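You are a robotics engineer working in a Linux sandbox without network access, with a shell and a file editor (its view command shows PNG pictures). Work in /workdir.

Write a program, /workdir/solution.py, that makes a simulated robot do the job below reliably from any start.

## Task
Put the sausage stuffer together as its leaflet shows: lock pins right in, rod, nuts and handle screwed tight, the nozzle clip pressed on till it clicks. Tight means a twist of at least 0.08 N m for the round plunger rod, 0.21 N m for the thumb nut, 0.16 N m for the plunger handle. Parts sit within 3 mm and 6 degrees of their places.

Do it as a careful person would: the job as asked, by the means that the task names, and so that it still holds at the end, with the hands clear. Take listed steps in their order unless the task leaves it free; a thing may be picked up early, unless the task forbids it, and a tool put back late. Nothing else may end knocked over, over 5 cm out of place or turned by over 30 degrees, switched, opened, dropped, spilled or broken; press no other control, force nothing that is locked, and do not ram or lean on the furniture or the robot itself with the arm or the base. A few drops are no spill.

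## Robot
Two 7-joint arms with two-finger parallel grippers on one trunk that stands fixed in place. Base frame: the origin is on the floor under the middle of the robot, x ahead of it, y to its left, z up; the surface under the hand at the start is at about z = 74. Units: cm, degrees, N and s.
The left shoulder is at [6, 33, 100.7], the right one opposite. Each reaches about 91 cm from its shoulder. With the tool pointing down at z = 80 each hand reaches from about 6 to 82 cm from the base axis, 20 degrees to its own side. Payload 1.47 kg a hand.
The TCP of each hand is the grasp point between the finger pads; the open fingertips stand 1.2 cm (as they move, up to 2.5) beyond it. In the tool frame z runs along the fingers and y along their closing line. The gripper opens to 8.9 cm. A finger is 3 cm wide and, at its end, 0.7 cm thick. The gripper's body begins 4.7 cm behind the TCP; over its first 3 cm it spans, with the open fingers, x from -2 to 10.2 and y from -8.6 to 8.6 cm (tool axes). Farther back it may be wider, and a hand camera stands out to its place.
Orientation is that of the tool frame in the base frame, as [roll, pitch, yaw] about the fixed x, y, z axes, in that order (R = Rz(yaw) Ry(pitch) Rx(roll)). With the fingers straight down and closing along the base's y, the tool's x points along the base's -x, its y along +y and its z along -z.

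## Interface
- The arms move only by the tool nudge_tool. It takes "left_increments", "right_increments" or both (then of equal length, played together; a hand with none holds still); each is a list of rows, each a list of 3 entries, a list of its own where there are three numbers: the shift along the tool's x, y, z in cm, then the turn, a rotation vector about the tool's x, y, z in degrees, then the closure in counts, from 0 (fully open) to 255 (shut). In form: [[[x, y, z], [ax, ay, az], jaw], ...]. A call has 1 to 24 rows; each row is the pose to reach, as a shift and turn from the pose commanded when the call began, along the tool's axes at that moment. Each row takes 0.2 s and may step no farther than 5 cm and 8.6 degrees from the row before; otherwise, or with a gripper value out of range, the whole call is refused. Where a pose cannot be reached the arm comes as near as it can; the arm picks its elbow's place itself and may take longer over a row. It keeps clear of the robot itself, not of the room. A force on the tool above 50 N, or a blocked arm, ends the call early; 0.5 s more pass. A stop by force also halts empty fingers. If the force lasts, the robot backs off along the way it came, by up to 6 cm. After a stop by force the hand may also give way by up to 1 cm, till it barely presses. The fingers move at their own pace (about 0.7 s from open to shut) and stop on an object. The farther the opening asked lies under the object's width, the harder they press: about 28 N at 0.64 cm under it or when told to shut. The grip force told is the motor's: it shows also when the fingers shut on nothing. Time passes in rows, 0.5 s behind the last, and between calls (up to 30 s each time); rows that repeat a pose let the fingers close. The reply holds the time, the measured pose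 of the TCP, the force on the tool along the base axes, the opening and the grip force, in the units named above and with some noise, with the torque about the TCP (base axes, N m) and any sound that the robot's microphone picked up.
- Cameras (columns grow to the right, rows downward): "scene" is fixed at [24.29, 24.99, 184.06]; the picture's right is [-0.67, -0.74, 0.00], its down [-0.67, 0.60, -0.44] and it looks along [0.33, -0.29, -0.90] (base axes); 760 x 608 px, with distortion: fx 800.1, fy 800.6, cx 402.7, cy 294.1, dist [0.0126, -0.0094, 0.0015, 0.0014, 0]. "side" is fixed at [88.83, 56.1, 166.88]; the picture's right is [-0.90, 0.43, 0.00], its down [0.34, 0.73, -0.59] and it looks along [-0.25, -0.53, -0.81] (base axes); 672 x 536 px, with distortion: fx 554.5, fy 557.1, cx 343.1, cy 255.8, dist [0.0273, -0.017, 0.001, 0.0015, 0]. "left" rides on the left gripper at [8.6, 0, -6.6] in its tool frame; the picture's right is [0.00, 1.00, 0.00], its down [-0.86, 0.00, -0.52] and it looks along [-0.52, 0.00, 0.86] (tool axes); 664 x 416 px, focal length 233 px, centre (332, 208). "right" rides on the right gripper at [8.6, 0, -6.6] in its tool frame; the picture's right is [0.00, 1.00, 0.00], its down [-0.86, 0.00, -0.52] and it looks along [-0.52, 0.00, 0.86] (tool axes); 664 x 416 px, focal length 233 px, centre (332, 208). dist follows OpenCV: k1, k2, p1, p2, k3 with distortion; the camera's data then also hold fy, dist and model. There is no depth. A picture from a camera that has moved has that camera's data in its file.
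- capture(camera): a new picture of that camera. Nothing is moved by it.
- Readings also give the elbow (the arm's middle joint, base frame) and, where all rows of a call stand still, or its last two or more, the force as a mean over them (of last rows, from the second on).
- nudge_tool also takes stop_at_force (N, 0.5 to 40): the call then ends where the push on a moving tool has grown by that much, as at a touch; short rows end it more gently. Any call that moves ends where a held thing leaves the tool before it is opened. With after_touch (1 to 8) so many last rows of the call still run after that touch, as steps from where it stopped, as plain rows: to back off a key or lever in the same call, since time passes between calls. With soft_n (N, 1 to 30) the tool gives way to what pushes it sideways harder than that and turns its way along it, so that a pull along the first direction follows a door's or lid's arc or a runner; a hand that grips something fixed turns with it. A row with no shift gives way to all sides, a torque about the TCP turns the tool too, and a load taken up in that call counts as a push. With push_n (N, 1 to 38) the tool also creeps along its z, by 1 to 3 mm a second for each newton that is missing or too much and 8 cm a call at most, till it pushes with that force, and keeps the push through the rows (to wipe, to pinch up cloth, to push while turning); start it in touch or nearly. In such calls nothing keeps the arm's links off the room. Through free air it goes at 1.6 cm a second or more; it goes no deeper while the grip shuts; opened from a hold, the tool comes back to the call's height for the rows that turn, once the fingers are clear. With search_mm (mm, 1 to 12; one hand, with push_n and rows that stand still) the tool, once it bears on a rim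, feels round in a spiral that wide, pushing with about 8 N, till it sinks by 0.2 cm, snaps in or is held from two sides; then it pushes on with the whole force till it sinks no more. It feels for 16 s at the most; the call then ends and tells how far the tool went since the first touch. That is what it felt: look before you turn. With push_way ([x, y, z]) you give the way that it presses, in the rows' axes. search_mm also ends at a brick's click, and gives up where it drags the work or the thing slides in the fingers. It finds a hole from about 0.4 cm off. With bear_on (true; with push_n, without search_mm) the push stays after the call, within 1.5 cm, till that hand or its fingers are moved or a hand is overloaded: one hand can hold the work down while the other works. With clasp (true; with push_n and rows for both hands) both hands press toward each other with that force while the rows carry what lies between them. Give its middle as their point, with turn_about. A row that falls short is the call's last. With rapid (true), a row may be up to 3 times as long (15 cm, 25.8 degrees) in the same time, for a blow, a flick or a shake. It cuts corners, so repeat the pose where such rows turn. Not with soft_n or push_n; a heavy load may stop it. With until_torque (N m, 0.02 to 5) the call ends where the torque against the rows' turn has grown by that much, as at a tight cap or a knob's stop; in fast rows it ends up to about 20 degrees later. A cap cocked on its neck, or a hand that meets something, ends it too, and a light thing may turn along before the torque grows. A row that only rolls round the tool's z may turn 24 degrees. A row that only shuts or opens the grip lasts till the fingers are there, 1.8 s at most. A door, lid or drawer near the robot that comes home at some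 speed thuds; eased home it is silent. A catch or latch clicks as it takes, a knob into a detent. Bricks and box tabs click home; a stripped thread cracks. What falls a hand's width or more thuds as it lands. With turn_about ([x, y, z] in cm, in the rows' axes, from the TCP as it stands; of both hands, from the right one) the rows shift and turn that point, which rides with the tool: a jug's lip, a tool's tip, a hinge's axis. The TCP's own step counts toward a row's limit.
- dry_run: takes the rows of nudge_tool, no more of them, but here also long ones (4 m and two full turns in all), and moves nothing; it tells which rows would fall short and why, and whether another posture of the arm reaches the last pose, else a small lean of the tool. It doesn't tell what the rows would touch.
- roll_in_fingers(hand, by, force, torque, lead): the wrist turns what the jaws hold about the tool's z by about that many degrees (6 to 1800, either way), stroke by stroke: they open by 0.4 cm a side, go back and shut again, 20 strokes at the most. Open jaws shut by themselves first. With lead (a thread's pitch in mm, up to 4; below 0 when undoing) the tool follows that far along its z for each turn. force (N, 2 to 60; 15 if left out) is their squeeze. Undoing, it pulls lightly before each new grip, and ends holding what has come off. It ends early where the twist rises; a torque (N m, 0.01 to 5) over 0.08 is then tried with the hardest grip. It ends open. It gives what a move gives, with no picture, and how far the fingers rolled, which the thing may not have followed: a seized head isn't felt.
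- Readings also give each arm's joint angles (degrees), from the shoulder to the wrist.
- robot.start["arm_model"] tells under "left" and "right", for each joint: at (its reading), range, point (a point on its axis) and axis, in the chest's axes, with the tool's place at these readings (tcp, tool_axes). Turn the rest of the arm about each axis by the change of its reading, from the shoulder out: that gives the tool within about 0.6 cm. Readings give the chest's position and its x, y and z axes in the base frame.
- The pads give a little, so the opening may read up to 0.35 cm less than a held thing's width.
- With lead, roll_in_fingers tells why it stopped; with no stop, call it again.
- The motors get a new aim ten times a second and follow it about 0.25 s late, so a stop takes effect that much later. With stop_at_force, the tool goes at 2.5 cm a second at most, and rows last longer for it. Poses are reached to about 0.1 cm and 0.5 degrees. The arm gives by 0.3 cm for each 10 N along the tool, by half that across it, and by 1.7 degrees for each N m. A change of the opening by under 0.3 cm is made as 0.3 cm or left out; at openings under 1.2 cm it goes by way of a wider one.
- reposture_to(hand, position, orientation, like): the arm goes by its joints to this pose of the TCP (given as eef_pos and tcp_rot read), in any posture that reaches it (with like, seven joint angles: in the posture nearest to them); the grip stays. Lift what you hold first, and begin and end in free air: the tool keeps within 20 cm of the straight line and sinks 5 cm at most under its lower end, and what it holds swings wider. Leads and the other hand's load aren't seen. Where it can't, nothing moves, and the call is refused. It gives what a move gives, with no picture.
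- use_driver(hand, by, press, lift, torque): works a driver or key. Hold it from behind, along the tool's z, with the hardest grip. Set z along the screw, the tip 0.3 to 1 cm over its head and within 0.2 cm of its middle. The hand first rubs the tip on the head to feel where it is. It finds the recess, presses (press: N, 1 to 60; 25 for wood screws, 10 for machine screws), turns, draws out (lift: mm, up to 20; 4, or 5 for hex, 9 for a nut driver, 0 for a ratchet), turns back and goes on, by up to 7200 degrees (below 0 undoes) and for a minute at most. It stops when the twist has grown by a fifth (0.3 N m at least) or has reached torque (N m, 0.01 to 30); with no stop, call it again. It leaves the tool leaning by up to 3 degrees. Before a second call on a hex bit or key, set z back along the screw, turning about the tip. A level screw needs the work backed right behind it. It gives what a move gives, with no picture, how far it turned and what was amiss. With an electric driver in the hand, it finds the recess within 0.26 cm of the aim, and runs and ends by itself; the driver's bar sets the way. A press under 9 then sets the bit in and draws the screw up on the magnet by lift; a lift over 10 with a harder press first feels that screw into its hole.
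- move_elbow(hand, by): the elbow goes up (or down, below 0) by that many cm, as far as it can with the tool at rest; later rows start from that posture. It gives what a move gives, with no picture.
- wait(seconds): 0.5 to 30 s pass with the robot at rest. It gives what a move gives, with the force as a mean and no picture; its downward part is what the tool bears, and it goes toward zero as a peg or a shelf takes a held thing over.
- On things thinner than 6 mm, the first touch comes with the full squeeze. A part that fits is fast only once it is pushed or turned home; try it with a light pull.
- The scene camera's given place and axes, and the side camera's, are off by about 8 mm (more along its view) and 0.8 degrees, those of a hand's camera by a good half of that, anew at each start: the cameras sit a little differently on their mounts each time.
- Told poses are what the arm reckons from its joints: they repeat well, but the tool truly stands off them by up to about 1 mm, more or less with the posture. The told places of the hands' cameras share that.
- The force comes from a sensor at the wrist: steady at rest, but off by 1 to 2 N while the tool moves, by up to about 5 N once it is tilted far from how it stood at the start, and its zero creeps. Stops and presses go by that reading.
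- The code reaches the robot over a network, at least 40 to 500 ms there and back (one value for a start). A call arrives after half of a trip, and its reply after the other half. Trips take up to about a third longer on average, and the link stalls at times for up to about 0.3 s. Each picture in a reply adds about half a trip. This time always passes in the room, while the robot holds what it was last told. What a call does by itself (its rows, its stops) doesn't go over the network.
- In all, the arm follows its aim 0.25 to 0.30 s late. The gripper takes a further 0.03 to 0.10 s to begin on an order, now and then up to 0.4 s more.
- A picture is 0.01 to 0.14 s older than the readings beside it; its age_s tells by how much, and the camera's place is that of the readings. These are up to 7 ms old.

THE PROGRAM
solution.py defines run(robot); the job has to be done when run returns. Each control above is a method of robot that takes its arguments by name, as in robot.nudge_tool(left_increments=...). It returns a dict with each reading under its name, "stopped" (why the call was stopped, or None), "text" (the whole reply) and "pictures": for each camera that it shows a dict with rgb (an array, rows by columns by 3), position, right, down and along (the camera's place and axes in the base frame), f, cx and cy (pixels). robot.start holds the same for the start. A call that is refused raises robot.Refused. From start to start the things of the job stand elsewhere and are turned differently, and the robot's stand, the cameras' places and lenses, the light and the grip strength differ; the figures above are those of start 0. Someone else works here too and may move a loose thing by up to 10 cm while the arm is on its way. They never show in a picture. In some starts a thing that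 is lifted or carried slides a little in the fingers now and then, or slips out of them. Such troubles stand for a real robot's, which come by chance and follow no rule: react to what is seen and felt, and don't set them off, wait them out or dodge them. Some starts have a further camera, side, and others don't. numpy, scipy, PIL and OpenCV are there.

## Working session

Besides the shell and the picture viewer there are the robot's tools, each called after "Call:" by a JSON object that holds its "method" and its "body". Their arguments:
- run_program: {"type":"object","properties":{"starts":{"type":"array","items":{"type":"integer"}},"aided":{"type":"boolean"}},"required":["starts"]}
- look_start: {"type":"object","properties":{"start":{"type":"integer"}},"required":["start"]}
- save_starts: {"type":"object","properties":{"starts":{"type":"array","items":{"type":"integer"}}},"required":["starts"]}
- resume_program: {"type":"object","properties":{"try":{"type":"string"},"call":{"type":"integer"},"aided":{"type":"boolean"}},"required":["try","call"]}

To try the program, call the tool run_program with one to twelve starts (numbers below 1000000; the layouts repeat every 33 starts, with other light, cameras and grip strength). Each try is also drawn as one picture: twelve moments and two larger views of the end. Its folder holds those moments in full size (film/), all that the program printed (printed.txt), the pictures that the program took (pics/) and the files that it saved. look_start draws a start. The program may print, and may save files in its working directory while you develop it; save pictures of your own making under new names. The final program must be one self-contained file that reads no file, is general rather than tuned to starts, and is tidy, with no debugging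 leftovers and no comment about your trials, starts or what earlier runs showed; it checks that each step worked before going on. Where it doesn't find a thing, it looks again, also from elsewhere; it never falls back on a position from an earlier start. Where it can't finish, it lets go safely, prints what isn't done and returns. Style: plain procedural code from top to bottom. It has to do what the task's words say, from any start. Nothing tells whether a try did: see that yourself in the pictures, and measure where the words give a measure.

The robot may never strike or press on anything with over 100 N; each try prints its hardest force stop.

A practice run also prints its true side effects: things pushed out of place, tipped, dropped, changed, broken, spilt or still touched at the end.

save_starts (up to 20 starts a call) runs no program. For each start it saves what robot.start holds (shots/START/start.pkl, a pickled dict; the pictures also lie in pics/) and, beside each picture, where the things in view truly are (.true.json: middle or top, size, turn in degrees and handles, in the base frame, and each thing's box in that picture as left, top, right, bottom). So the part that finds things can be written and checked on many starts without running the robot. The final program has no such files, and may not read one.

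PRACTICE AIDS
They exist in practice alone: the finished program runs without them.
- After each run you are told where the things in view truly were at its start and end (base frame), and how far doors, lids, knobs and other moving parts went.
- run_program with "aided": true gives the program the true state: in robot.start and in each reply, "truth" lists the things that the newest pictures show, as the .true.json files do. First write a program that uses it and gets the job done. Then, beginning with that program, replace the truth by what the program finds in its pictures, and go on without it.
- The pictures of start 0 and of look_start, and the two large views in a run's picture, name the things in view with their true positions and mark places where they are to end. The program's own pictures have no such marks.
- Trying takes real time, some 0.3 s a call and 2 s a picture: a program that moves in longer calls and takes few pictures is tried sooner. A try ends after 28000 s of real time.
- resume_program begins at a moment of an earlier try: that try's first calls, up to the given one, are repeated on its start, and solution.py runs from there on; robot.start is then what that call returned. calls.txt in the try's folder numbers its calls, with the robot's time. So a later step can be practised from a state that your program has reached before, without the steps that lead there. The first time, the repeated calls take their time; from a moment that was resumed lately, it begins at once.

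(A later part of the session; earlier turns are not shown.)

```bash
cd /workdir && sed -n 978,1070p solution.py; sed -n 1330,1372p solution.py; sed -n 1427,1604p solution.py
```

```text
SWUNG = (0.7, 0.05, 0.7, 0.7, 18, 1.5)


def look(hand):
    picture = link["robot"].capture(camera=hand)["pictures"][hand]
    return view_from(hand, picture)


def view_from(hand, picture):
    tool = arms[hand]["pose"].copy()
    tool[:3, :3] = Rotation.from_matrix(np.c_[picture["right"], picture["down"], picture["along"]]).as_matrix() @ MOUNT[:3, :3].T
    view = make_view(hand, picture, tool, arms[hand]["width"])
    view["robot"] = np.vstack([hand_solids(hand, tool), arm_solids(OTHER[hand])])
    return view


def fit_pose(model, pose, views, others, spread, frame, tries=1, trust=1):
    """Improve a pose, the less the more it is trusted, by a step along the frame's axes. Returns it and the share of edges that it meets."""
    blinds = [np.vstack([others, view["robot"]]) for view in views]
    spread = (np.array(spread) + 1e-5) / trust

    def changed(numbers):
        return stepped(frame, numbers) @ np.linalg.inv(frame) @ pose

    def scenes(numbers):
        return [(view, camera_of(view), model, changed(numbers), blind) for view, blind in zip(views, blinds)]

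    results = [fit(scenes, spread, (5, 3, 2, 2))]
    for first in np.random.default_rng(0).normal(size=(tries - 1, 6)):
        results.append(fit(scenes, spread, (14, 10, 7, 5, 3, 2, 2), first * spread * trust * (len(results) > 1)))
    most = max(count for _, _, count in results) + 1
    scores = [share * min(1.0, 1.5 * count / most) - 0.004 * trust * np.linalg.norm(numbers / spread) for numbers, share, count in results]
    numbers, share, _ = results[np.argmax(scores)]
    return changed(numbers), share


def refit(name, views, spread=ON_BENCH, tries=6):
    """Where the pictures show a thing that is near its known place."""
    return fit_pose(shape_of(name), places[name], views, solids_of(other for other in places if other != name), spread,
                    shift(*apply(places[name], middle_of(name))), tries)


def refit_group(names, view, spread, riders=()):
    """Move a thing and those that are set into it to where the picture shows them. Returns how well it does; zero if they are out of sight."""
    group = joined(*(moved(shape_of(name), places[name]) for name in names))
    level, others = shift(z=BENCH - places[names[0]][2, 3]), solids_of(name for name in places if name not in names)
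    if len(outline(view, group, level, np.vstack([others, view["robot"]]))["points"]) < 40:
        return 0.0
    change, share = fit_pose(group, level, [view], others, spread, places[names[0]], 3)
    if share > 0.4:
        places.update({name: change @ places[name] for name in {*names, *riders}})
    return share


def refit_machine(view):
    plain = [name for name in fitted if kind_of(name) in ("gasket", "barrel", "post")]
    return refit_group(["base"] + plain, view, (0.15, 0.15, 0.05, 0, 0, 0.5), fitted)


def refit_top(name, view):
    """Where the upper end of a fitted part stands; it may be loose on its seat, or lean."""
    names = [name] + ["crossbar"] * (kind_of(name) == "post" and "crossbar" in fitted)
    model = joined(*(moved(shape_of(part), seat_of(part)) for part in names))
    top = apply(seat_of(name), 2 * middle_of(name))
    model["edges"] = model["edges"][np.linalg.norm(model["edges"][:, :3] - top, axis=1) < 6.2 - 1.7 * (len(names) - 1)]
    change, share = fit_pose(model, shift(*(places[name] - seat_of(name))[:2, 3]), [view], solids_of(other for other in places if other not in names),
                             (0.2, 0.2, 0, 0, 0, 0), places["base"], 6)
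    if share > 0.45:
        places[name] = change @ seat_of(name)
    return share


def refit_held(view, spread=IN_FINGERS, tries=8, trust=3):
    """How the picture shows the part lying in the fingers."""
    hand, tool = view["hand"], view["tool"]
    name, grip = held[hand]
    fingers = moved_solids(joined(pad_shape(view["width"]), linkage_shape(view["width"]))["solids"], tool)
    pose, share = fit_pose(shape_of(name), tool @ grip, [dict(view, robot=fingers)], solids_of(places), spread,
                           tool @ shift(z=fingertip(view["width"]) - 0.8), tries, trust)
    return inverse(tool) @ pose, share


def finger_edges(width):
    """The edges of the finger pads that the hand's own camera sees."""
    y, tip = width / 2 + 0.015, fingertip(width) - 0.2
    edges = []
    for side in SIDES:
        edges += [straight_edge((-1.43, side * y, tip - 3.4), (-1.43, side * y, tip - 0.4), (0, -side, 0), (-1, 0, 0), 0, BLACK),
                  straight_edge((-1.1, side * y, tip), (1.1, side * y, tip), (0, -side, 0), (0, 0, 1), 0, BLACK),
                  straight_edge((1.47, side * (y + 0.05), tip + 0.05), (1.47, side * (y + 0.45), tip + 0.05), (1, 0, 0), (0, 0, 1), 0, BLACK)]
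    return shape(edges)


# ---------------------------------------------------------------- looking round

def look_from(hand, tools):
    """Take a picture from the first of these poses that the hand can get to. Returns a list of it, or an empty one."""
    solids = np.vstack([obstacles(), arm_solids(OTHER[hand])])
    for tool in tools:
        if spare_reach(hand, tool) > 1.5 and hand_gap(solids, tool, WIDEST) > 3 and best_posture(hand, tool, solids)[1] < 6:
            travel(hand, tool)
            return [look(hand)]
    return []


def bench_views(hand, offset):
    """Pictures of a hand's half of the bench."""
    make_way_for(hand)
    if hand not in held:
        set_jaws(hand, WIDEST)
    views = []
    side = np.sign(SHOULDERS[hand][1])
    for x, y, tilt, yaw in ((39, 12, 0, 0), (56, 13, 15, 5), (57, 30, 15, 20), (39, 29, 0, 25)):
        views += look_from(hand, (shift(x - back + offset[0], side * (y + offset[1]), 102 + up) @ turn(z=-side * yaw) @ turn(y=-tilt) @ DOWN
                                  for back, up in ((0, 0), (0, 4), (4, 8), (10, 8))))
    return views


def close_views(hand, point):
    """Pictures of a place from several sides."""
    make_way_for(hand)
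    ahead, views = heading(point - SHOULDERS[hand]), []
    for bearing, roll, slants in ((ahead, 0, range(30, 70, 5)), (ahead, 180, range(-10, 40, 5)), (ahead * 2.5, 0, range(55, 80, 5))):
        views += look_from(hand, (viewpoint(point, distance, way, slant, roll) for way in (bearing, 0) for slant in slants for distance in (21, 25)))
    return views


def on_bench(view, grid):
    """The pixels of a grid of points, and which of these the picture shows."""
    seen = apply(inverse(camera_of(view)), grid)
    pixels = pixels_of(view, seen)
    shown = (seen[..., 2] > 1) & (pixels > 0).all(-1) & (pixels < view["shades"].shape[1::-1]).all(-1)
    shown[shown] = ~hidden(view["robot"], camera_of(view)[:3, 3], grid[shown], margin=-0.3)
    return pixels, shown




def views_of(point, views, others, count):
    """The nearest views that show a point."""
    showing = [view for view in views if on_bench(view, point[None])[1][0] and not hidden(others, camera_of(view)[:3, 3], point[None])[0]]
    return sorted(showing, key=lambda view: np.linalg.norm(camera_of(view)[:3, 3] - point))[:count]


def support(model, pose, views):
    """How well the pictures bear out a pose, for each small shift of it within its cell."""
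    total, count = np.zeros(len(IN_CELL)), 12
    for view in views:
        edge = outline(view, model, pose, model["solids"][:0], thin=1 + len(model["edges"]) // 160)
        rows, columns = map_index(view, apply(pose, edge["points"]) + IN_CELL[:, None])
        total += edge_maps(view)[np.round(heading(edge["normals"].T) / 45).astype(int) % 8, rows, columns, edge["colour"]].sum(1, dtype=float)
        count += len(edge["points"])
    return total / count


def turned(name, rests):
    """These rests in all headings that look different."""
    kind, poses = kind_of(name), []
    size = np.linalg.norm(part_skin(kind)[:, :3] - middle_of(name), axis=1).max()
    for rest in rests:
        twins = [rest @ twin @ inverse(rest) for twin in SYMMETRIES.get(kind, ()) if kind != "base"]
        period = min([heading(twin[:, 0]) % 360 for twin in twins[1:] if twin[2, 2] > 0.999], default=360)
        count = 1 if period < 20 else int(period * np.clip(size / 90, 1 / 22, 1 / 9)) + 1
        poses += [turn(z=period * step / count) @ rest for step in range(count)]
    return poses


def taken_up(name, pose):
    """Whether another thing is known to be where this one would lie."""
    others = solids_of(other for other in places if other != name)
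    offsets = [apply(inverse(places[other]) @ pose, middle_of(name)) for other in places if kind_of(other) == "leaflet" and other != name]
    return any(x > 0 and abs(y) < 23 for x, y, _ in offsets) or np.mean(distances(others, apply(pose, part_skin(kind_of(name))[:, :3])).min(0, initial=9) < 0.15) > 0.35


def looks_of(name, pose):
    """Upright steel mirrors the bench, but a post or rod that has fallen mirrors the ceiling and looks grey."""
    model = shape_of(name)
    fallen = kind_of(name) in LONG and abs(pose[2, 2]) < 0.99
    return dict(model, edges=np.insert(model["edges"][:, :13], 13, GREY, axis=1)) if fallen else model


def sweep(name, poses, views, xs=(24, 95), ys=(-60, 54)):
    """The likeliest places of a thing that lies in one of these poses, the best first."""
    model, others, found = looks_of(name, poses[0]), solids_of(other for other in places if other != name), []
    colour = np.bincount(model["edges"][:, 13].astype(int), np.where(model["edges"][:, 13] == STEEL, 0.01, 1)).argmax()
    for x, y in itertools.product(np.arange(*xs, CELL), np.arange(max(ys[0], ROOM["wall"] + 3), ys[1], CELL)):
        point = apply(shift(x, y) @ poses[0], middle_of(name))
        near = views_of(point + Z, views, others, 3)
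        if near and (len(poses) < 5 or np.mean([edge_maps(view)[(..., *map_index(view, point + 1.7 * IN_CELL), colour)].max() for view in near]) > 0.3):
            for pose in poses:
                scores = support(model, shift(x, y) @ pose, near)
                found.append((scores.max(), shift(*IN_CELL[scores.argmax()] + (x, y, 0)) @ pose))
    best = []
    for _, pose in sorted(found, key=lambda pair: -pair[0]):
        if len(best) < 8 + len(poses) // 60 and all(apart(other, pose) > 1.5 for other in best) and not taken_up(name, pose):
            best.append(pose)
    return best


def judged(name, pose, views, spread=LYING):
    """Fit a thing to the nearest pictures. Returns its pose and how well they show it."""
    middle, others = apply(pose, middle_of(name)), solids_of(other for other in places if other != name)
    near_seat = name in STEPS and np.linalg.norm(middle - apply(seat_of(name), middle_of(name))) < 2
    near = views_of(middle + Z, views, others[:0] if near_seat else others, 5)
    pose, share = fit_pose(shape_of(name), pose, near, others, spread, shift(*middle), 2)
    if kind_of(name) in LONG and len(near) < 3 <= len(views):
        share *= 0.55 + 0.15 * len(near)
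    if looks_of(name, pose) is not shape_of(name):
        share = min(share, 1.6 * fit_pose(looks_of(name, pose), pose, near, others, np.zeros(6), pose)[1])
    return pose, 0.0 if taken_up(name, pose) and not (near_seat and entered(name, pose)) else share


def belief(name, pose, share):
    """A lost part is more likely near where it was than far from there."""
    return share - (0.12 * ramp(np.linalg.norm(pose[:2, 3] - lost[name][:2, 3]), 15, 50) if share and name in lost else 0)


def best_judged(name, poses, views, spread=LYING):
    return max((judged(name, pose, views, spread) for pose in poses), key=lambda result: belief(name, *result), default=(None, 0.0))


def rolled_right(name, pose, views):
    """A post that has fallen may be turned any way, which only the holes for its pin give away. If they are hidden, it is as it was."""
    strip = np.stack(np.meshgrid(0.7, np.linspace(-0.25, 0.25, 7), np.linspace(0.7, 3.5, 29)), axis=-1)[:, 0]
    others, votes = solids_of(other for other in places if other != name), 0.0
    for sign, side in ((1, pose), (-1, pose @ turn(z=90)), (1, pose @ turn(z=180)), (-1, pose @ turn(z=270))):
        hole = apply(side, (0.9, 0, 2.1))
        facing = [view for view in views if unit(camera_of(view)[:3, 3] - hole) @ side[:3, 0] > 0.6]
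        shades = [sample(view["shades"], on_bench(view, apply(side, strip))[0])[..., 0] for view in views_of(hole, facing, others, 3)]
        votes += sign * sum(np.clip(0.7 - shade[:, 10:19].min() / np.median(shade), -0.2, 0.2) for shade in shades)
        votes += sign * 0.04 * abs(side[:3, 0] @ lost[name][:3, 0])
    return pose if votes > 0 else pose @ turn(z=90)


def guesses(name, views):
    """Poses in which a part may be, and how freely to fit them: stuck in its socket, as in the kit, lying otherwise, on something, propped up."""
    rests, kind = rests_of(name), kind_of(name)
    seats = [seat_of(name) @ shift(z=up) @ turn(z=angle) for up in (0, 0.7) for angle in range(0, 180, 20 if kind == "handle" else 180)]
    usual = [shift(z=RAISED[kind]) @ resting(name, np.eye(4))] if kind in RAISED else [rests.pop(0)]
    if kind == "post" and np.linalg.norm((lost[name] - seat_of(name))[:2, 3]) < 3:
        leans = [np.eye(4)] + [turn(z=angle) @ turn(y=5) @ turn(z=-angle) for angle in range(0, 360, 60)]
        yield [seat_of(name) @ shift(z=up) @ lean for up in (0, 1.1, 2.2, 3.3) for lean in leans], LEANING
    views = [unexplained(view) for view in views] if kind in LONG else views
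    yield sweep(name, turned(name, usual), views), LYING
    if rests:
        yield sweep(name, turned(name, rests), views) + seats, LYING
    yield sweep(name, turned(name, [shift(z=1.4) @ rest for rest in rests_of(name)]), views) + seats, LEANING
    if kind in LONG:
        x, y = lost[name][:2, 3]
        tilts = [turn(z=137.5 * count) @ turn(y=np.degrees(np.arccos(1 - count / 500))) for count in range(6, 670)]
        poses = sweep(name, [shift(z=0.5) @ resting(name, tilt) for tilt in tilts], views, (x - 14, x + 15), (y - 14, y + 15))
        yield [pose @ shift(z=along) @ turn(z=angle) for pose in poses for along in (-0.4, 0.9) for angle in (0, 45)], PROPPED


def find(name, views, wanted):
    """Search for a part, which the pictures have to show as well as is wanted."""
    pose, share = None, 0.0
    for poses, spread in guesses(name, views):
        other, better = best_judged(name, poses, views, spread)
        if belief(name, other, better) > belief(name, pose, share) + (0.02 if spread == LYING else 0.08):
            pose, share = other, better
        if share > 0.72:
            break
    if share > wanted:
        if name == "base":
            pose = min((pose @ twin for twin in TWO_WAYS), key=lambda twin: apart(twin, places[name]))
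            places.update({part: pose @ SEATS[part] for part in fitted})
        places[name] = rolled_right(name, pose, views) if kind_of(name) == "post" else pose
        del lost[name]


def look_again(name, view, spread=ON_BENCH):
    """Where a close picture shows a part, which may have been moved, and how well. The rack is fitted as a whole, as its parts hide each other."""
    racked = [part for part in IN_RACK if {part, "rack"} <= set(places) and distances(solids_of(["rack"]), [apply(places[part], Z)]).min() < 0]
    if name in racked and refit_group(["rack"] + racked, view, (0.3, 0.3, 0.05, 0, 0, 1.5)) > 0.45:
        return refit(name, [view], (0.08, 0.08, 0.02, 0, 0, 3))[0], 1.0
    pose, share = refit(name, [view], spread)
    if share < 0.72 and spread == ON_BENCH:
        x, y, _ = apply(places[name], middle_of(name))
        nearby = sweep(name, turned(name, [shift(-x, -y) @ places[name]]), [view], (x - 12, x + 13), (y - 12, y + 13))
        other, better = best_judged(name, [pose] + nearby, [view])
        if better > max(share + 0.15, WELL_SEEN):
            return other, better
    return pose, share


def take_stock(views, wanted=WELL_SEEN):
    """Check each loose part against the pictures, and search for those that are not where they were."""
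    for name in loose_parts():
        pose, share = judged(name, places[name], views)
        if share > WELL_SEEN:
            places[name] = pose
        elif 0 < share < 0.4:
            note_lost(name, places[name])
    for name in LARGEST_FIRST:
        if name in lost:
            find(name, views, wanted)


def find_lost():
    """Look over the whole bench and then closely where a part was last, and again from elsewhere, till all are found."""
    for offset, wanted in zip(OFFSETS, (0.68, 0.62, WELL_SEEN)):
        places.update({"missing " + name: shift(*last[:2, 3], BENCH + 1.5 + 2 * middle_of(name)[2]) for name, last in lost.items()})
        views = bench_views("left", offset) + bench_views("right", offset)
        for point in [np.r_[last[:2, 3], BENCH + 2] for last in lost.values() if any(offset)]:
            views += close_views("left", point) + close_views("right", point)
        for name in lost:
            del places["missing " + name]
        take_stock(views, wanted)
        if not lost:
            return
    raise Trouble("the " + " and the ".join(lost) + " cannot be found")
```

```bash
cd /workdir && cat > /tmp/sheet.py <<'E'
import sys,cv2,numpy as np
d=sys.argv[1]; names=sys.argv[3:]; ims=[]
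for n in names:
    im=cv2.imread(f'{d}/pics/{n}.png'); im=np.clip(im.astype(float)*1.5,0,255).astype(np.uint8)
    cv2.putText(im,n,(5,20),0,0.7,(0,255,255),2); ims.append(im)
while len(ims)%2: ims.append(ims[0]*0)
cv2.imwrite(sys.argv[2],np.vstack([np.hstack(ims[i:i+2]) for i in range(0,len(ims),2)]))
E
ls runs/048_start112/pics/*.png | xargs -n1 basename | sed 's/.png//' | tail -28 | tr '\n' ' '; echo; grep -c capture runs/048_start112/calls.txt; grep capture runs/048_start112/calls.txt | tail -28 | awk '{printf "%s ",$1}'; echo; ls runs/048_start113/pics/*.png | xargs -n1 basename | sed 's/.png//' | sort -n | tr '\n' ' '; echo;  grep capture runs/048_start113/calls.txt | awk '{printf "%s ",$1}'
```

```text
260_right 262_right 267_right 273_left 278_left 285_left 287_left 289_left 291_left 295_right 297_right 300_right 302_right 307_left 309_left 311_left 313_left 317_right 319_right 322_right 324_right 329_left 331_left 333_left 335_left 339_right 342_right 348_right 
76
226 228 233 238 243 249 251 253 255 259 261 263 265 269 271 273 275 279 281 283 285 289 291 293 295 299 302 307 
000_left 000_right 000_scene 000_side 006_left 009_left 012_left 014_left 019_right 022_right 025_right 027_right 030_right 032_right 035_right 039_left 041_left 044_left 049_left 055_left 057_left 063_left 067_left 073_left 076_left 082_left 086_left 091_left 094_left 099_left 103_left 112_left 117_right 122_right 125_right 128_right 133_right 138_right 143_right 149_right 151_right 156_right 160_right 165_right 168_right 170_right 176_right 183_left 188_left 195_left 198_right 205_right 213_left 218_right 220_right 285_right 288_right 294_right 300_right 303_right 305_right 312_right 316_left 321_left 327_left 329_left 335_left 341_left 347_left 350_left 352_left 358_left 363_left 368_left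 373_left 375_left 392_right 397_right 407_right 409_right 427_right 432_right 435_right 437_right 443_right 449_left 454_left 458_left 460_left 518_left 523_left 528_left 533_left 535_left 702_left 706_left 711_left 715_left 723_right 729_right 739_right 741_right 844_right 848_left 854_left 858_left 860_left 867_left 872_left 877_left 884_left 886_left 914_left 921_left 923_left 947_left 950_left 953_left 956_left 960_right 962_right 964_right 966_right 973_left 979_left 981_left 1005_left 1011_left 1013_left 1037_left 1041_left 1044_left 1046_left 1050_right 1052_right 1054_right 1056_right 1063_left 1069_left 1071_left 1095_left 1101_left 1103_left 1127_left 1130_left 1134_left 1136_left 1140_right 1142_right 1144_right 1146_right 1153_left 1159_left 1161_left 1185_left 1191_left 1193_left 
5 7 9 11 15 17 19 21 23 25 27 30 32 34 37 42 44 49 52 57 60 65 68 73 75 80 83 91 95 100 103 105 110 114 119 124 126 131 134 139 142 144 149 155 160 166 169 175 182 187 189 249 252 258 263 266 268 274 278 283 288 290 296 302 307 310 312 318 322 327 332 334 350 355 363 365 382 387 390 392 398 403 408 412 414 470 474 479 484 486 649 653 658 662 669 675 683 685 786 790 795 799 801 808 813 818 824 826 854 860 862 886 889 892 894 898 900 902 904 911 917 919 942 948 950 974 977 980 982 986 988 990 992 999 1005 1007 1030 1036 1038 1062 1065 1068 1070 1074 1076 1078 1080 1087 1093 1095 1118 1124 1126 
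```

```bash
cd /workdir && python3 /tmp/sheet.py runs/048_start112 /tmp/a.png 267_right 273_left 278_left 287_left 289_left 311_left && python3 /tmp/sheet.py runs/048_start113 /tmp/b.png 914_left 921_left 923_left 947_left 979_left 981_left 1005_left 1013_left; sed -n 845,895p runs/048_start113/calls.txt | awk '{printf "%s %s %s; ",$1,$2,substr($4,1,4)}'
```

```text
845 1517.7 nudg; 846 1518.7 repo; 847 1523.6 nudg; 848 1526.0 nudg; 849 1527.5 nudg; 850 1528.4 nudg; 851 1530.5 nudg; 852 1531.7 nudg; 853 1534.2 repo; 854 1534.4 capt; 855 1535.8 repo; 856 1537.7 repo; 857 1539.7 repo; 858 1541.5 repo; 859 1542.7 repo; 860 1542.8 capt; 861 1545.5 repo; 862 1545.6 capt; 863 1547.3 nudg; 864 1559.9 repo; 865 1562.3 repo; 866 1564.5 repo; 867 1565.9 repo; 868 1570.2 nudg; 869 1572.3 nudg; 870 1573.7 nudg; 871 1575.3 nudg; 872 1576.3 repo; 873 1581.1 nudg; 874 1583.2 nudg; 875 1584.8 nudg; 876 1586.2 nudg; 877 1587.1 repo; 878 1592.0 nudg; 879 1594.4 nudg; 880 1595.9 nudg; 881 1596.8 nudg; 882 1598.9 nudg; 883 1600.3 nudg; 884 1603.3 repo; 885 1606.3 repo; 886 1606.5 capt; 887 1608.6 repo; 888 1610.6 repo; 889 1610.7 capt; 890 1614.5 repo; 891 1618.1 repo; 892 1618.3 capt; 893 1620.0 repo; 894 1620.2 capt; 895 1624.1 repo; 
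```

View /tmp/a.png

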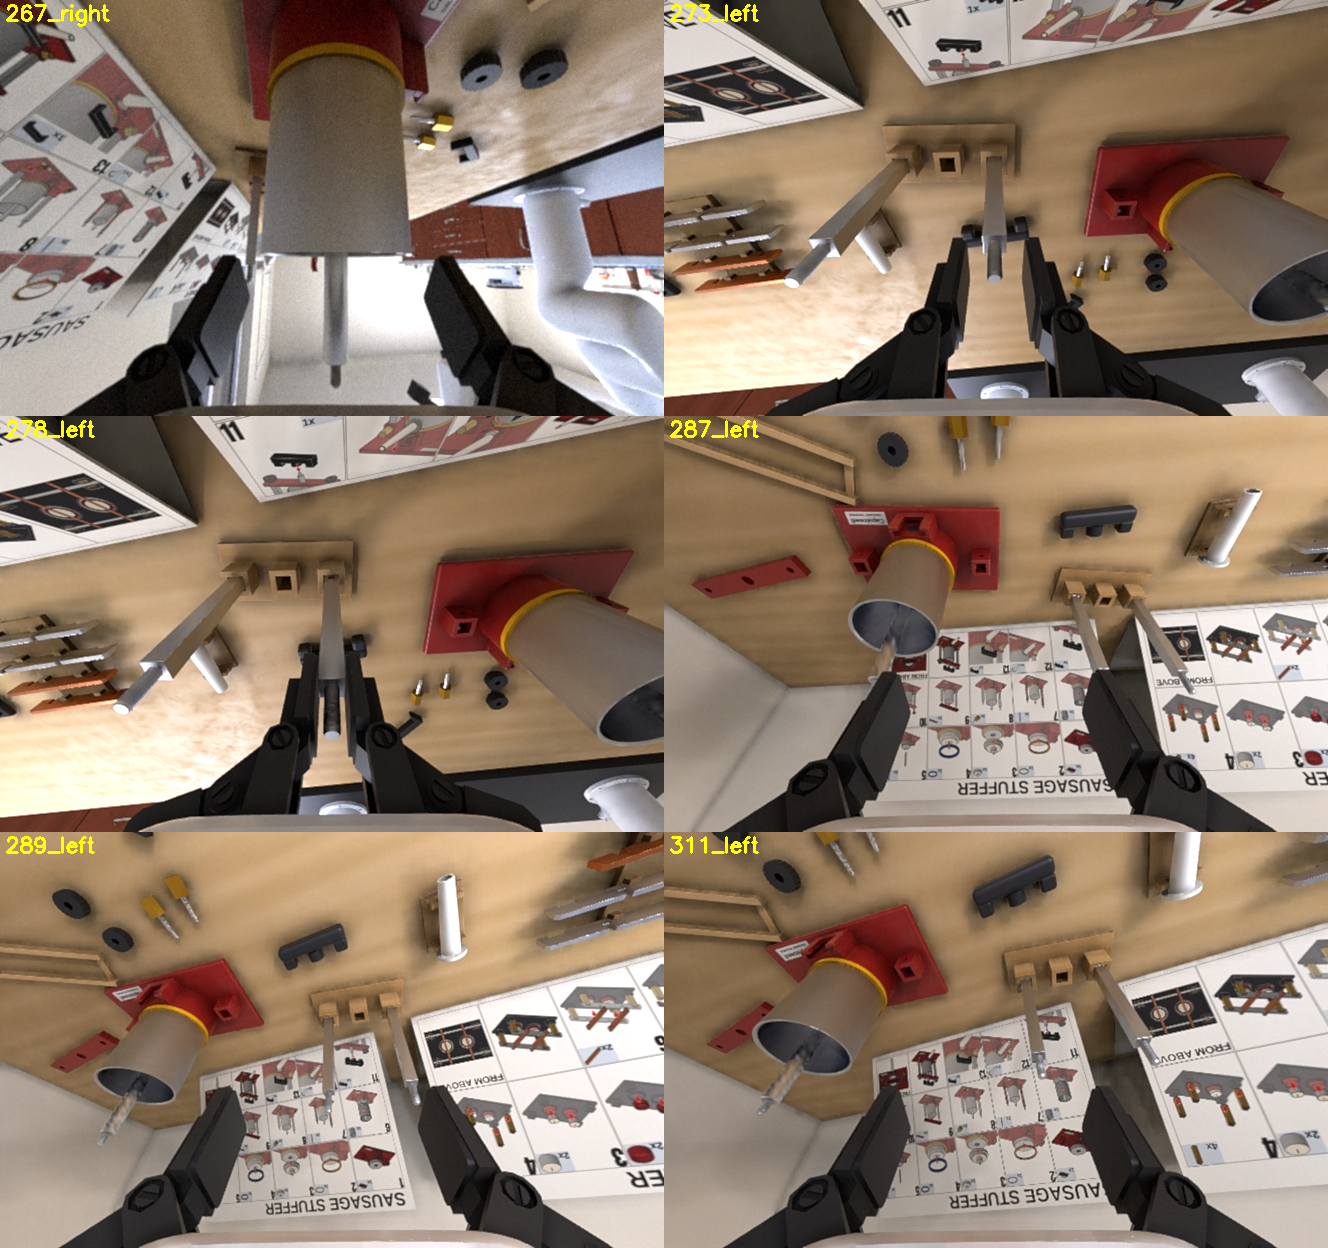

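View /tmp/b.png

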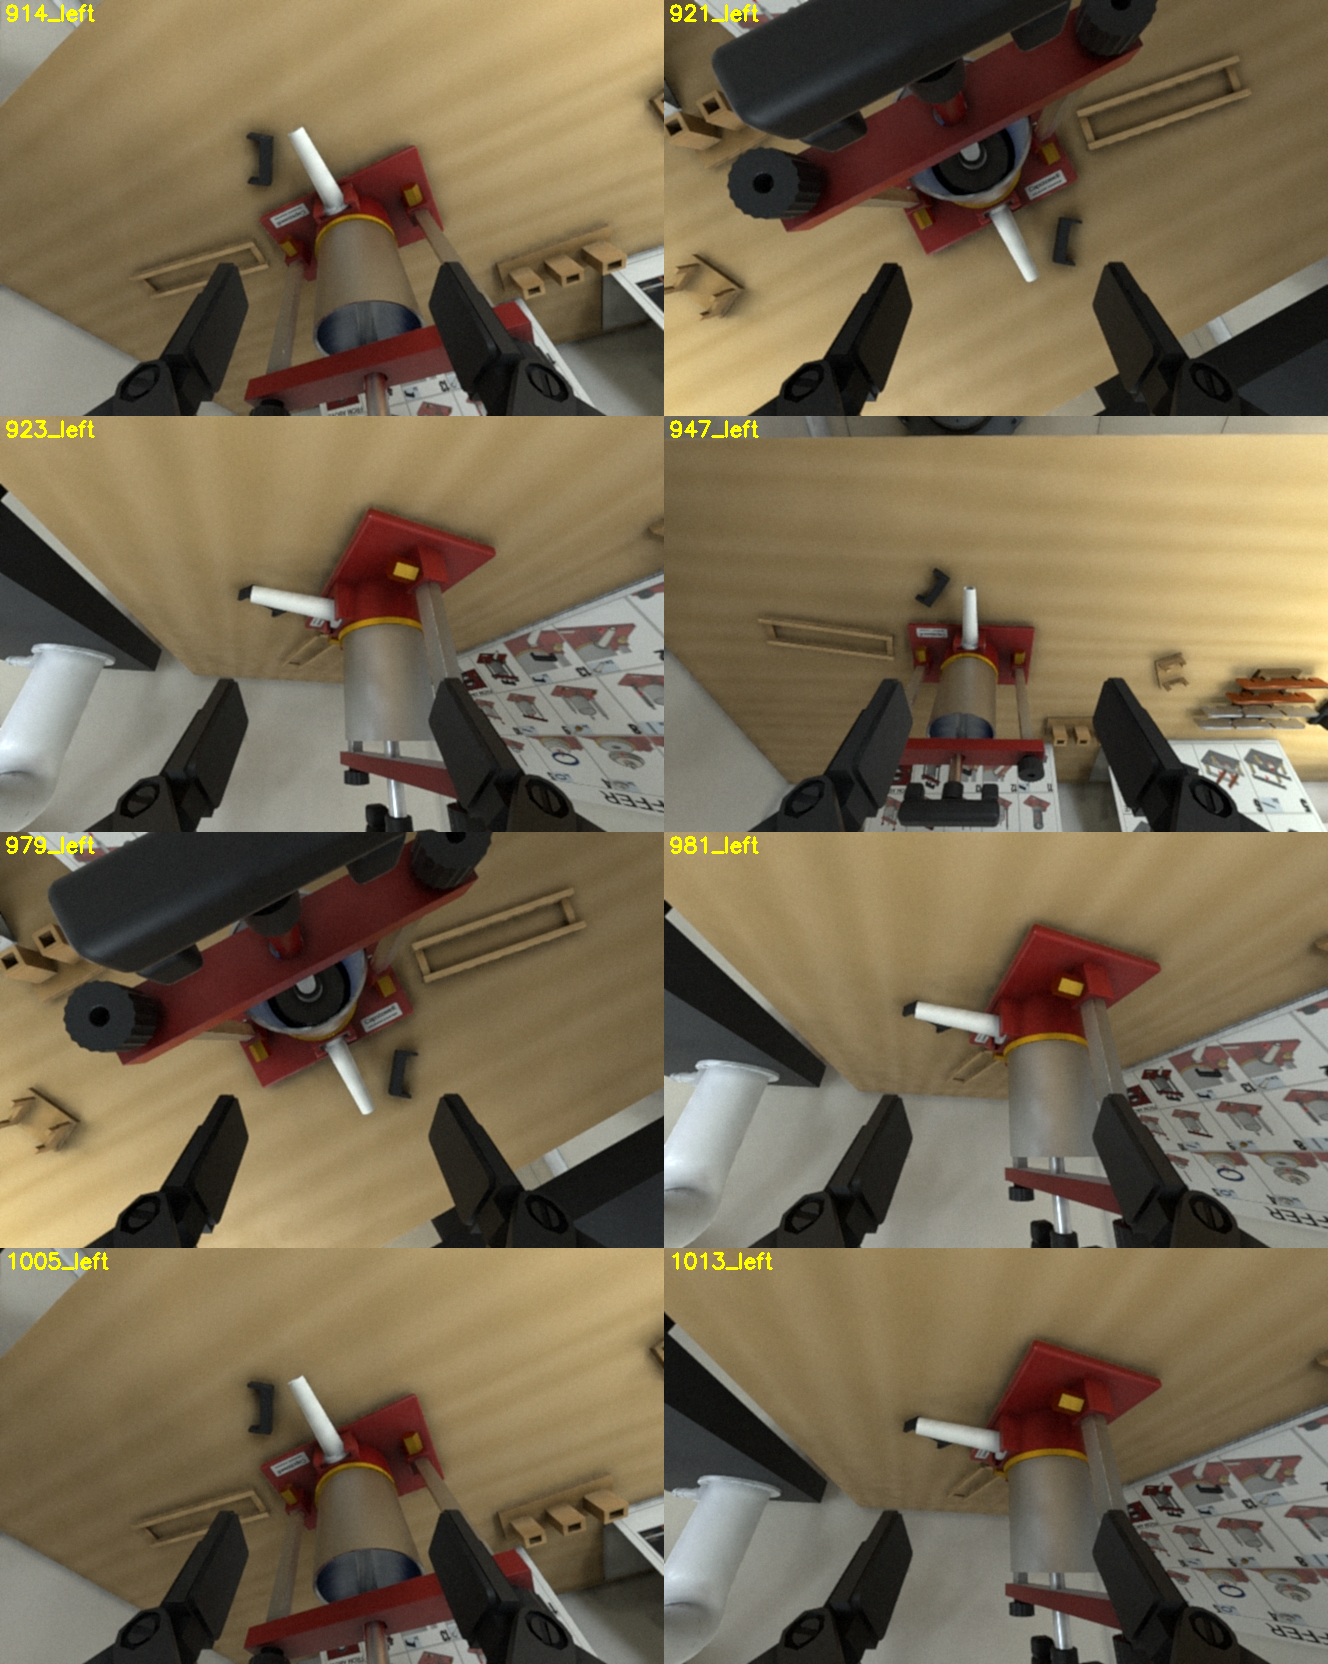

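```bash
cd /workdir && python3 /tmp/sheet.py runs/048_start113 /tmp/b.png 872_left 877_left 884_left 886_left 303_right 305_right 312_right 329_left; sed -n 266,280p runs/048_start113/calls.txt | awk '{printf "%s %s %s; ",$1,$2,substr($4,1,4)}'; echo; sed -n 812,845p runs/048_start113/calls.txt | awk '{printf "%s %s %s; ",$1,$2,substr($4,1,4)}'; echo; sed -n 232,340p solution.py | grep -v "^$" | sed -n 18,110p; sed -n 1605,1655p solution.py
```

```text
266 517.6 capt; 267 524.8 nudg; 268 524.9 capt; 269 526.2 nudg; 270 531.7 nudg; 271 532.6 nudg; 272 533.9 nudg; 273 536.1 nudg; 274 536.2 capt; 275 539.6 repo; 276 540.8 nudg; 277 544.8 repo; 278 545.0 capt; 279 546.2 nudg; 280 548.5 nudg; 
812 1434.1 repo; 813 1434.3 capt; 814 1436.1 nudg; 815 1438.4 nudg; 816 1440.1 nudg; 817 1441.6 nudg; 818 1441.8 capt; 819 1453.0 repo; 820 1456.7 repo; 821 1459.3 repo; 822 1461.9 repo; 823 1463.5 repo; 824 1463.7 capt; 825 1466.8 nudg; 826 1467.0 capt; 827 1468.6 nudg; 828 1472.5 nudg; 829 1475.7 nudg; 830 1476.8 nudg; 831 1478.9 nudg; 832 1480.5 nudg; 833 1490.9 repo; 834 1493.4 repo; 835 1496.0 repo; 836 1497.4 repo; 837 1501.7 nudg; 838 1503.8 nudg; 839 1505.3 nudg; 840 1506.7 nudg; 841 1507.7 repo; 842 1512.5 nudg; 843 1514.6 nudg; 844 1516.1 nudg; 845 1517.7 nudg; 
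SIDES = (1, -1)
def both_sides(model):
    return joined(model, moved(model, turn(z=180)))
def base_shape():
    pieces = [box((-6.6, 6.6), (-10.8, 10.8), (0.24, 1.5), RED, 0.55), box((-6.6, 6.6), (-10.8, 10.8), (0, 1.0)),
              tube(4.7, 1.5, 6.0, RED), tube(4.0, 6.0, 7.4, STEEL, chamfer=0.21), spot(1.07, 7.4),
              patch((-6.1, -4.46), (-9.12, -4.08), 1.5), box((-5.0, -4.0), (-2.39, 2.39), (1.5, 5.7), RED),
              moved(spot(0.86, 5.0), shift(z=3.8) @ BACKWARD)]
    socket = joined(box((-1.2, 1.2), (-1.2, 1.2), (1.5, 4.8), RED), patch((-0.73, 0.73), (-0.73, 0.73), 4.8),
                    moved(spot(0.31, 1.2), shift(z=3.6) @ BACKWARD))
    for side in SIDES:
        pieces += [moved(socket, shift(y=8.2 * side)), box((-6.0, -5.52), (1.25 * side, 2.39 * side), (1.5, 5.7), RED),
                   box((-5.52, -5.0), (1.9 * side, 2.39 * side), (1.5, 5.7), RED)]
    return joined(*pieces)
def leaflet_shape():
    """A leaning board on a flat foot. Only its lower edges stand out from what is behind it."""
    board = moved(box((0, 0.3), (-21.5, 21.5), (0, 30.7), WHITE), shift(z=0.2) @ turn(y=31))
    return joined(dict(board, edges=board["edges"][board["edges"][:, 2] < 7]), box((0, 18), (-21.5, 21.5), (0, 0.3)), box((9, 18), (-20, 20), (0, 13)))
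def handle_shape():
    """A bar on a hub and two feet. The edges where these meet are black on black, and so are left out."""
    model = joined(box((-1.02, 1.02), (-4.75, 4.75), (1.42, 3.14), BLACK, 0.4), tube(1.08, 0, 1.42, BLACK), spot(0.31, 0, -1),
                   both_sides(box((-1.0, 1.0), (2.87, 4.75), (0, 1.42), BLACK, 0.48)))
    edges = model["edges"]
    return dict(model, edges=edges[(abs(edges[:, 2] - 1.42) > 0.55) | (abs(edges[:, 5]) > 0.5)])
def rack_shape():
    cup = joined(box((-1.37, 1.37), (-1.37, 1.37), (0.8, 4.0), STEEL), patch((-0.84, 0.84), (-0.84, 0.84), 4.0))
    return joined(box((-3.44, 3.44), (-7.45, 7.45), (0, 0.8), STEEL), *(moved(cup, shift(y=y)) for y in (-5, 0, 5)))
SHAPES = {
    "base": base_shape(),
    "gasket": tube(4.72, 0, 0.58, YELLOW, bore=4.09),
    "piston": joined(tube(3.96, 0.05, 0.98, WHITE), tube(3.25, 0.98, 2.0, WHITE, chamfer=0.17), tube(1.2, 2.0, 3.37, WHITE),
                     tube(0.25, 3.37, 4.55, STEEL)),
    "seal": tube(4.0, 0, 0.78, BLUE, bore=3.33),
    "rod": joined(tube(0.7, 0, 11.4, STEEL), tube(0.25, 11.4, 12.7, STEEL)),
    "barrel": tube(4.35, 0, 10.0, STEEL, bore=4.07),
    "post": joined(box((-0.7, 0.7), (-0.7, 0.7), (0, 16.45), STEEL), tube(0.4, 16.45, 19.05, STEEL, chamfer=0.1),
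                   both_sides(moved(spot(0.3, 0.7), shift(z=2.1) @ BACKWARD))),
    "pin": moved(joined(hexagon(1.63, 0, 2.0, YELLOW), tube(0.2, 2.0, 5.0, STEEL)), FORWARD),
    "crossbar": joined(box((-1.6, 1.6), (-9.8, 9.8), (0, 1.38), RED, 0.06), spot(0.8, 1.38),
                       both_sides(moved(spot(0.5, 1.38), shift(y=8.2)))),
    "nut": joined(tube(1.47, 0.55, 1.77, BLACK), tube(0.94, 0, 0.55, BLACK), spot(0.41, 1.77), spot(0.41, 0, -1)),
    "handle": handle_shape(),
    "nozzle": moved(joined(tube(1.8, 0, 0.42, WHITE), tube(1.18, 0.42, 9.22, WHITE, top=0.835), spot(0.65, 9.22)), BACKWARD),
    "clip": joined(box((-0.69, 0.69), (-2.95, 2.95), (0, 1.38), BLACK, 0.14), both_sides(box((-0.66, 0.66), (2.49, 2.95), (-1.39, 0), BLACK))),
    "rack": rack_shape(),
    "leaflet": leaflet_shape(),
    "unknown": joined(box((28, 100), (-54, 54), (0, 22)), box((74, 100), (-35, 35), (0, 32))),
    "missing": tube(14, -30, 0),
    "rails": both_sides(box((1.3, 2.1), (-11.0, 11.0), (0, 1.2))),
    "cradle": joined(box((-7.7, 0.3), (-2.0, 2.0), (0, 0.6)), *(box((x - 0.4, x + 0.4), (-1.8, 1.8), (0, 2.6)) for x in (-1.1, -6.9))),
}
IN_RACK = {"post 1": shift(0, 5, 0.8), "rod": shift(0, 0, 0.8), "post 2": shift(0, -5, 0.8)}
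SHAPES["full_rack"] = joined(SHAPES["rack"], *(moved(SHAPES[name.split()[0]], pose) for name, pose in IN_RACK.items()))
SEATS = {
    "base": np.eye(4), "gasket": shift(z=6.0), "piston": shift(z=7.4), "seal": shift(z=8.4), "rod": shift(z=10.8), "barrel": shift(z=6.58),
    "post 1": shift(0, 8.2, 1.5), "post 2": shift(0, -8.2, 1.5), "pin 1": shift(-3.2, 8.2, 3.6), "pin 2": shift(-3.2, -8.2, 3.6),
    "crossbar": shift(z=17.95), "nut 1": shift(0, 8.2, 19.33), "nut 2": shift(0, -8.2, 19.33), "handle": shift(z=22.2),
    "nozzle": shift(-5.05, 0, 3.8), "clip": shift(-5.48, 0, 5.76),
}
LONG = ("post", "rod")
STEPS = ("gasket", "piston", "seal", "rod", "barrel", "post 2", "post 1", "pin 1", "pin 2", "crossbar", "nut 1", "nut 2", "handle", "nozzle", "clip")
ROUND = [turn(z=angle) for angle in range(0, 360, 15)]
TWO_WAYS = [np.eye(4), turn(z=180)]
SYMMETRIES = {"gasket": ROUND, "piston": ROUND, "seal": ROUND, "rod": ROUND, "barrel": ROUND, "nut": ROUND, "base": ROUND,
              "post": TWO_WAYS, "crossbar": TWO_WAYS, "handle": TWO_WAYS, "clip": TWO_WAYS, "full_rack": TWO_WAYS,
              "pin": [turn(x=angle) for angle in range(0, 360, 60)], "nozzle": [turn(x=angle) for angle in range(0, 360, 30)]}
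# The ways in which a part can lie on the bench, as rotation vectors, the handiest first.
RESTS = {"rod": [(0, 90, 0), (0, 0, 0)], "post": [(0, 90, 0), (90, 0, 0), (0, 0, 0)], "nozzle": [(0, -6, 0), (0, 90, 0)],
         "handle": [(0, 0, 0), (0, 90, 0), (0, 180, 0)], "clip": [(0, 90, 0), (0, 0, 0), (0, 180, 0)],
         "nut": [(0, 0, 0), (0, 90, 0), (0, 180, 0)], "barrel": [(0, 0, 0), (0, 90, 0)], "crossbar": [(0, 0, 0), (0, 90, 0)],
         "piston": [(0, 0, 0), (0, 143, 0)]}
def find_base(views):
    """The base is the first thing to be found, as it tells how the cameras sit on the hands."""
    for pose in sweep("base", turned("base", rests_of("base")), views)[:3]:
        places["base"] = pose
        mounts.update({hand: MOUNT for hand in HANDS})
        calibrate(views)
        pose, share = best_judged("base", [places["base"] @ twin for twin in TWO_WAYS], views)
        if share > WELL_SEEN:
            places["base"] = pose
            return True
    places.clear()
    return False


def find_fixtures(views):
    """The leaflets, and the rack with what stands in it."""
    for name in ("leaflet 1", "leaflet 2"):
        poses = [resting(name, turn(z=yaw)) for yaw in range(-18, 19, 3)]
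        pose, share = best_judged(name, sweep(name, poses, views, (68, 98), (-40, 84)), views)
        places.update({name: pose} if share > 0.45 else {})
    pose, share = best_judged("full_rack", sweep("full_rack", turned("full_rack", rests_of("full_rack")), views), views)
    if share > 0.45:
        places.update({name: pose @ stand for name, stand in IN_RACK.items()}, rack=pose)


def survey():
    """Find everything on the bench."""
    views = []
    for offset in OFFSETS:
        places.clear()
        places["unknown"] = shift(z=BENCH)
        views += bench_views("left", offset) + bench_views("right", offset)
        del places["unknown"]
        if find_base(views):
            break
    else:
        raise Trouble("the base cannot be found")
    find_fixtures(views)
    lost.update({name: shift(*MEETING_PLACE) for name in SEATS if name not in places})
    take_stock(views)
    if lost:
        find_lost()
    gasket, seal = places["gasket"][:3, 3], places["seal"][:3, 3]
    places["rails"] = shift(*(0.53 * gasket + 0.47 * seal)[:2], BENCH) @ turn(z=heading(gasket - seal) - 90)
    places["cradle"] = shift(*places["nozzle"][:2, 3], BENCH) @ turn(z=heading(places["nozzle"][:3, 0]))
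    for hand in ("right", "left"):
        views += close_views(hand, apply(places["base"], (-1, 0, 4)))
    calibrate(views, 0.1)
    for kind in ("post", "pin", "nut"):
        places[kind + " 2"], places[kind + " 1"] = sorted((places[kind + " 1"], places[kind + " 2"]), key=lambda pose: pose[1, 3])
```

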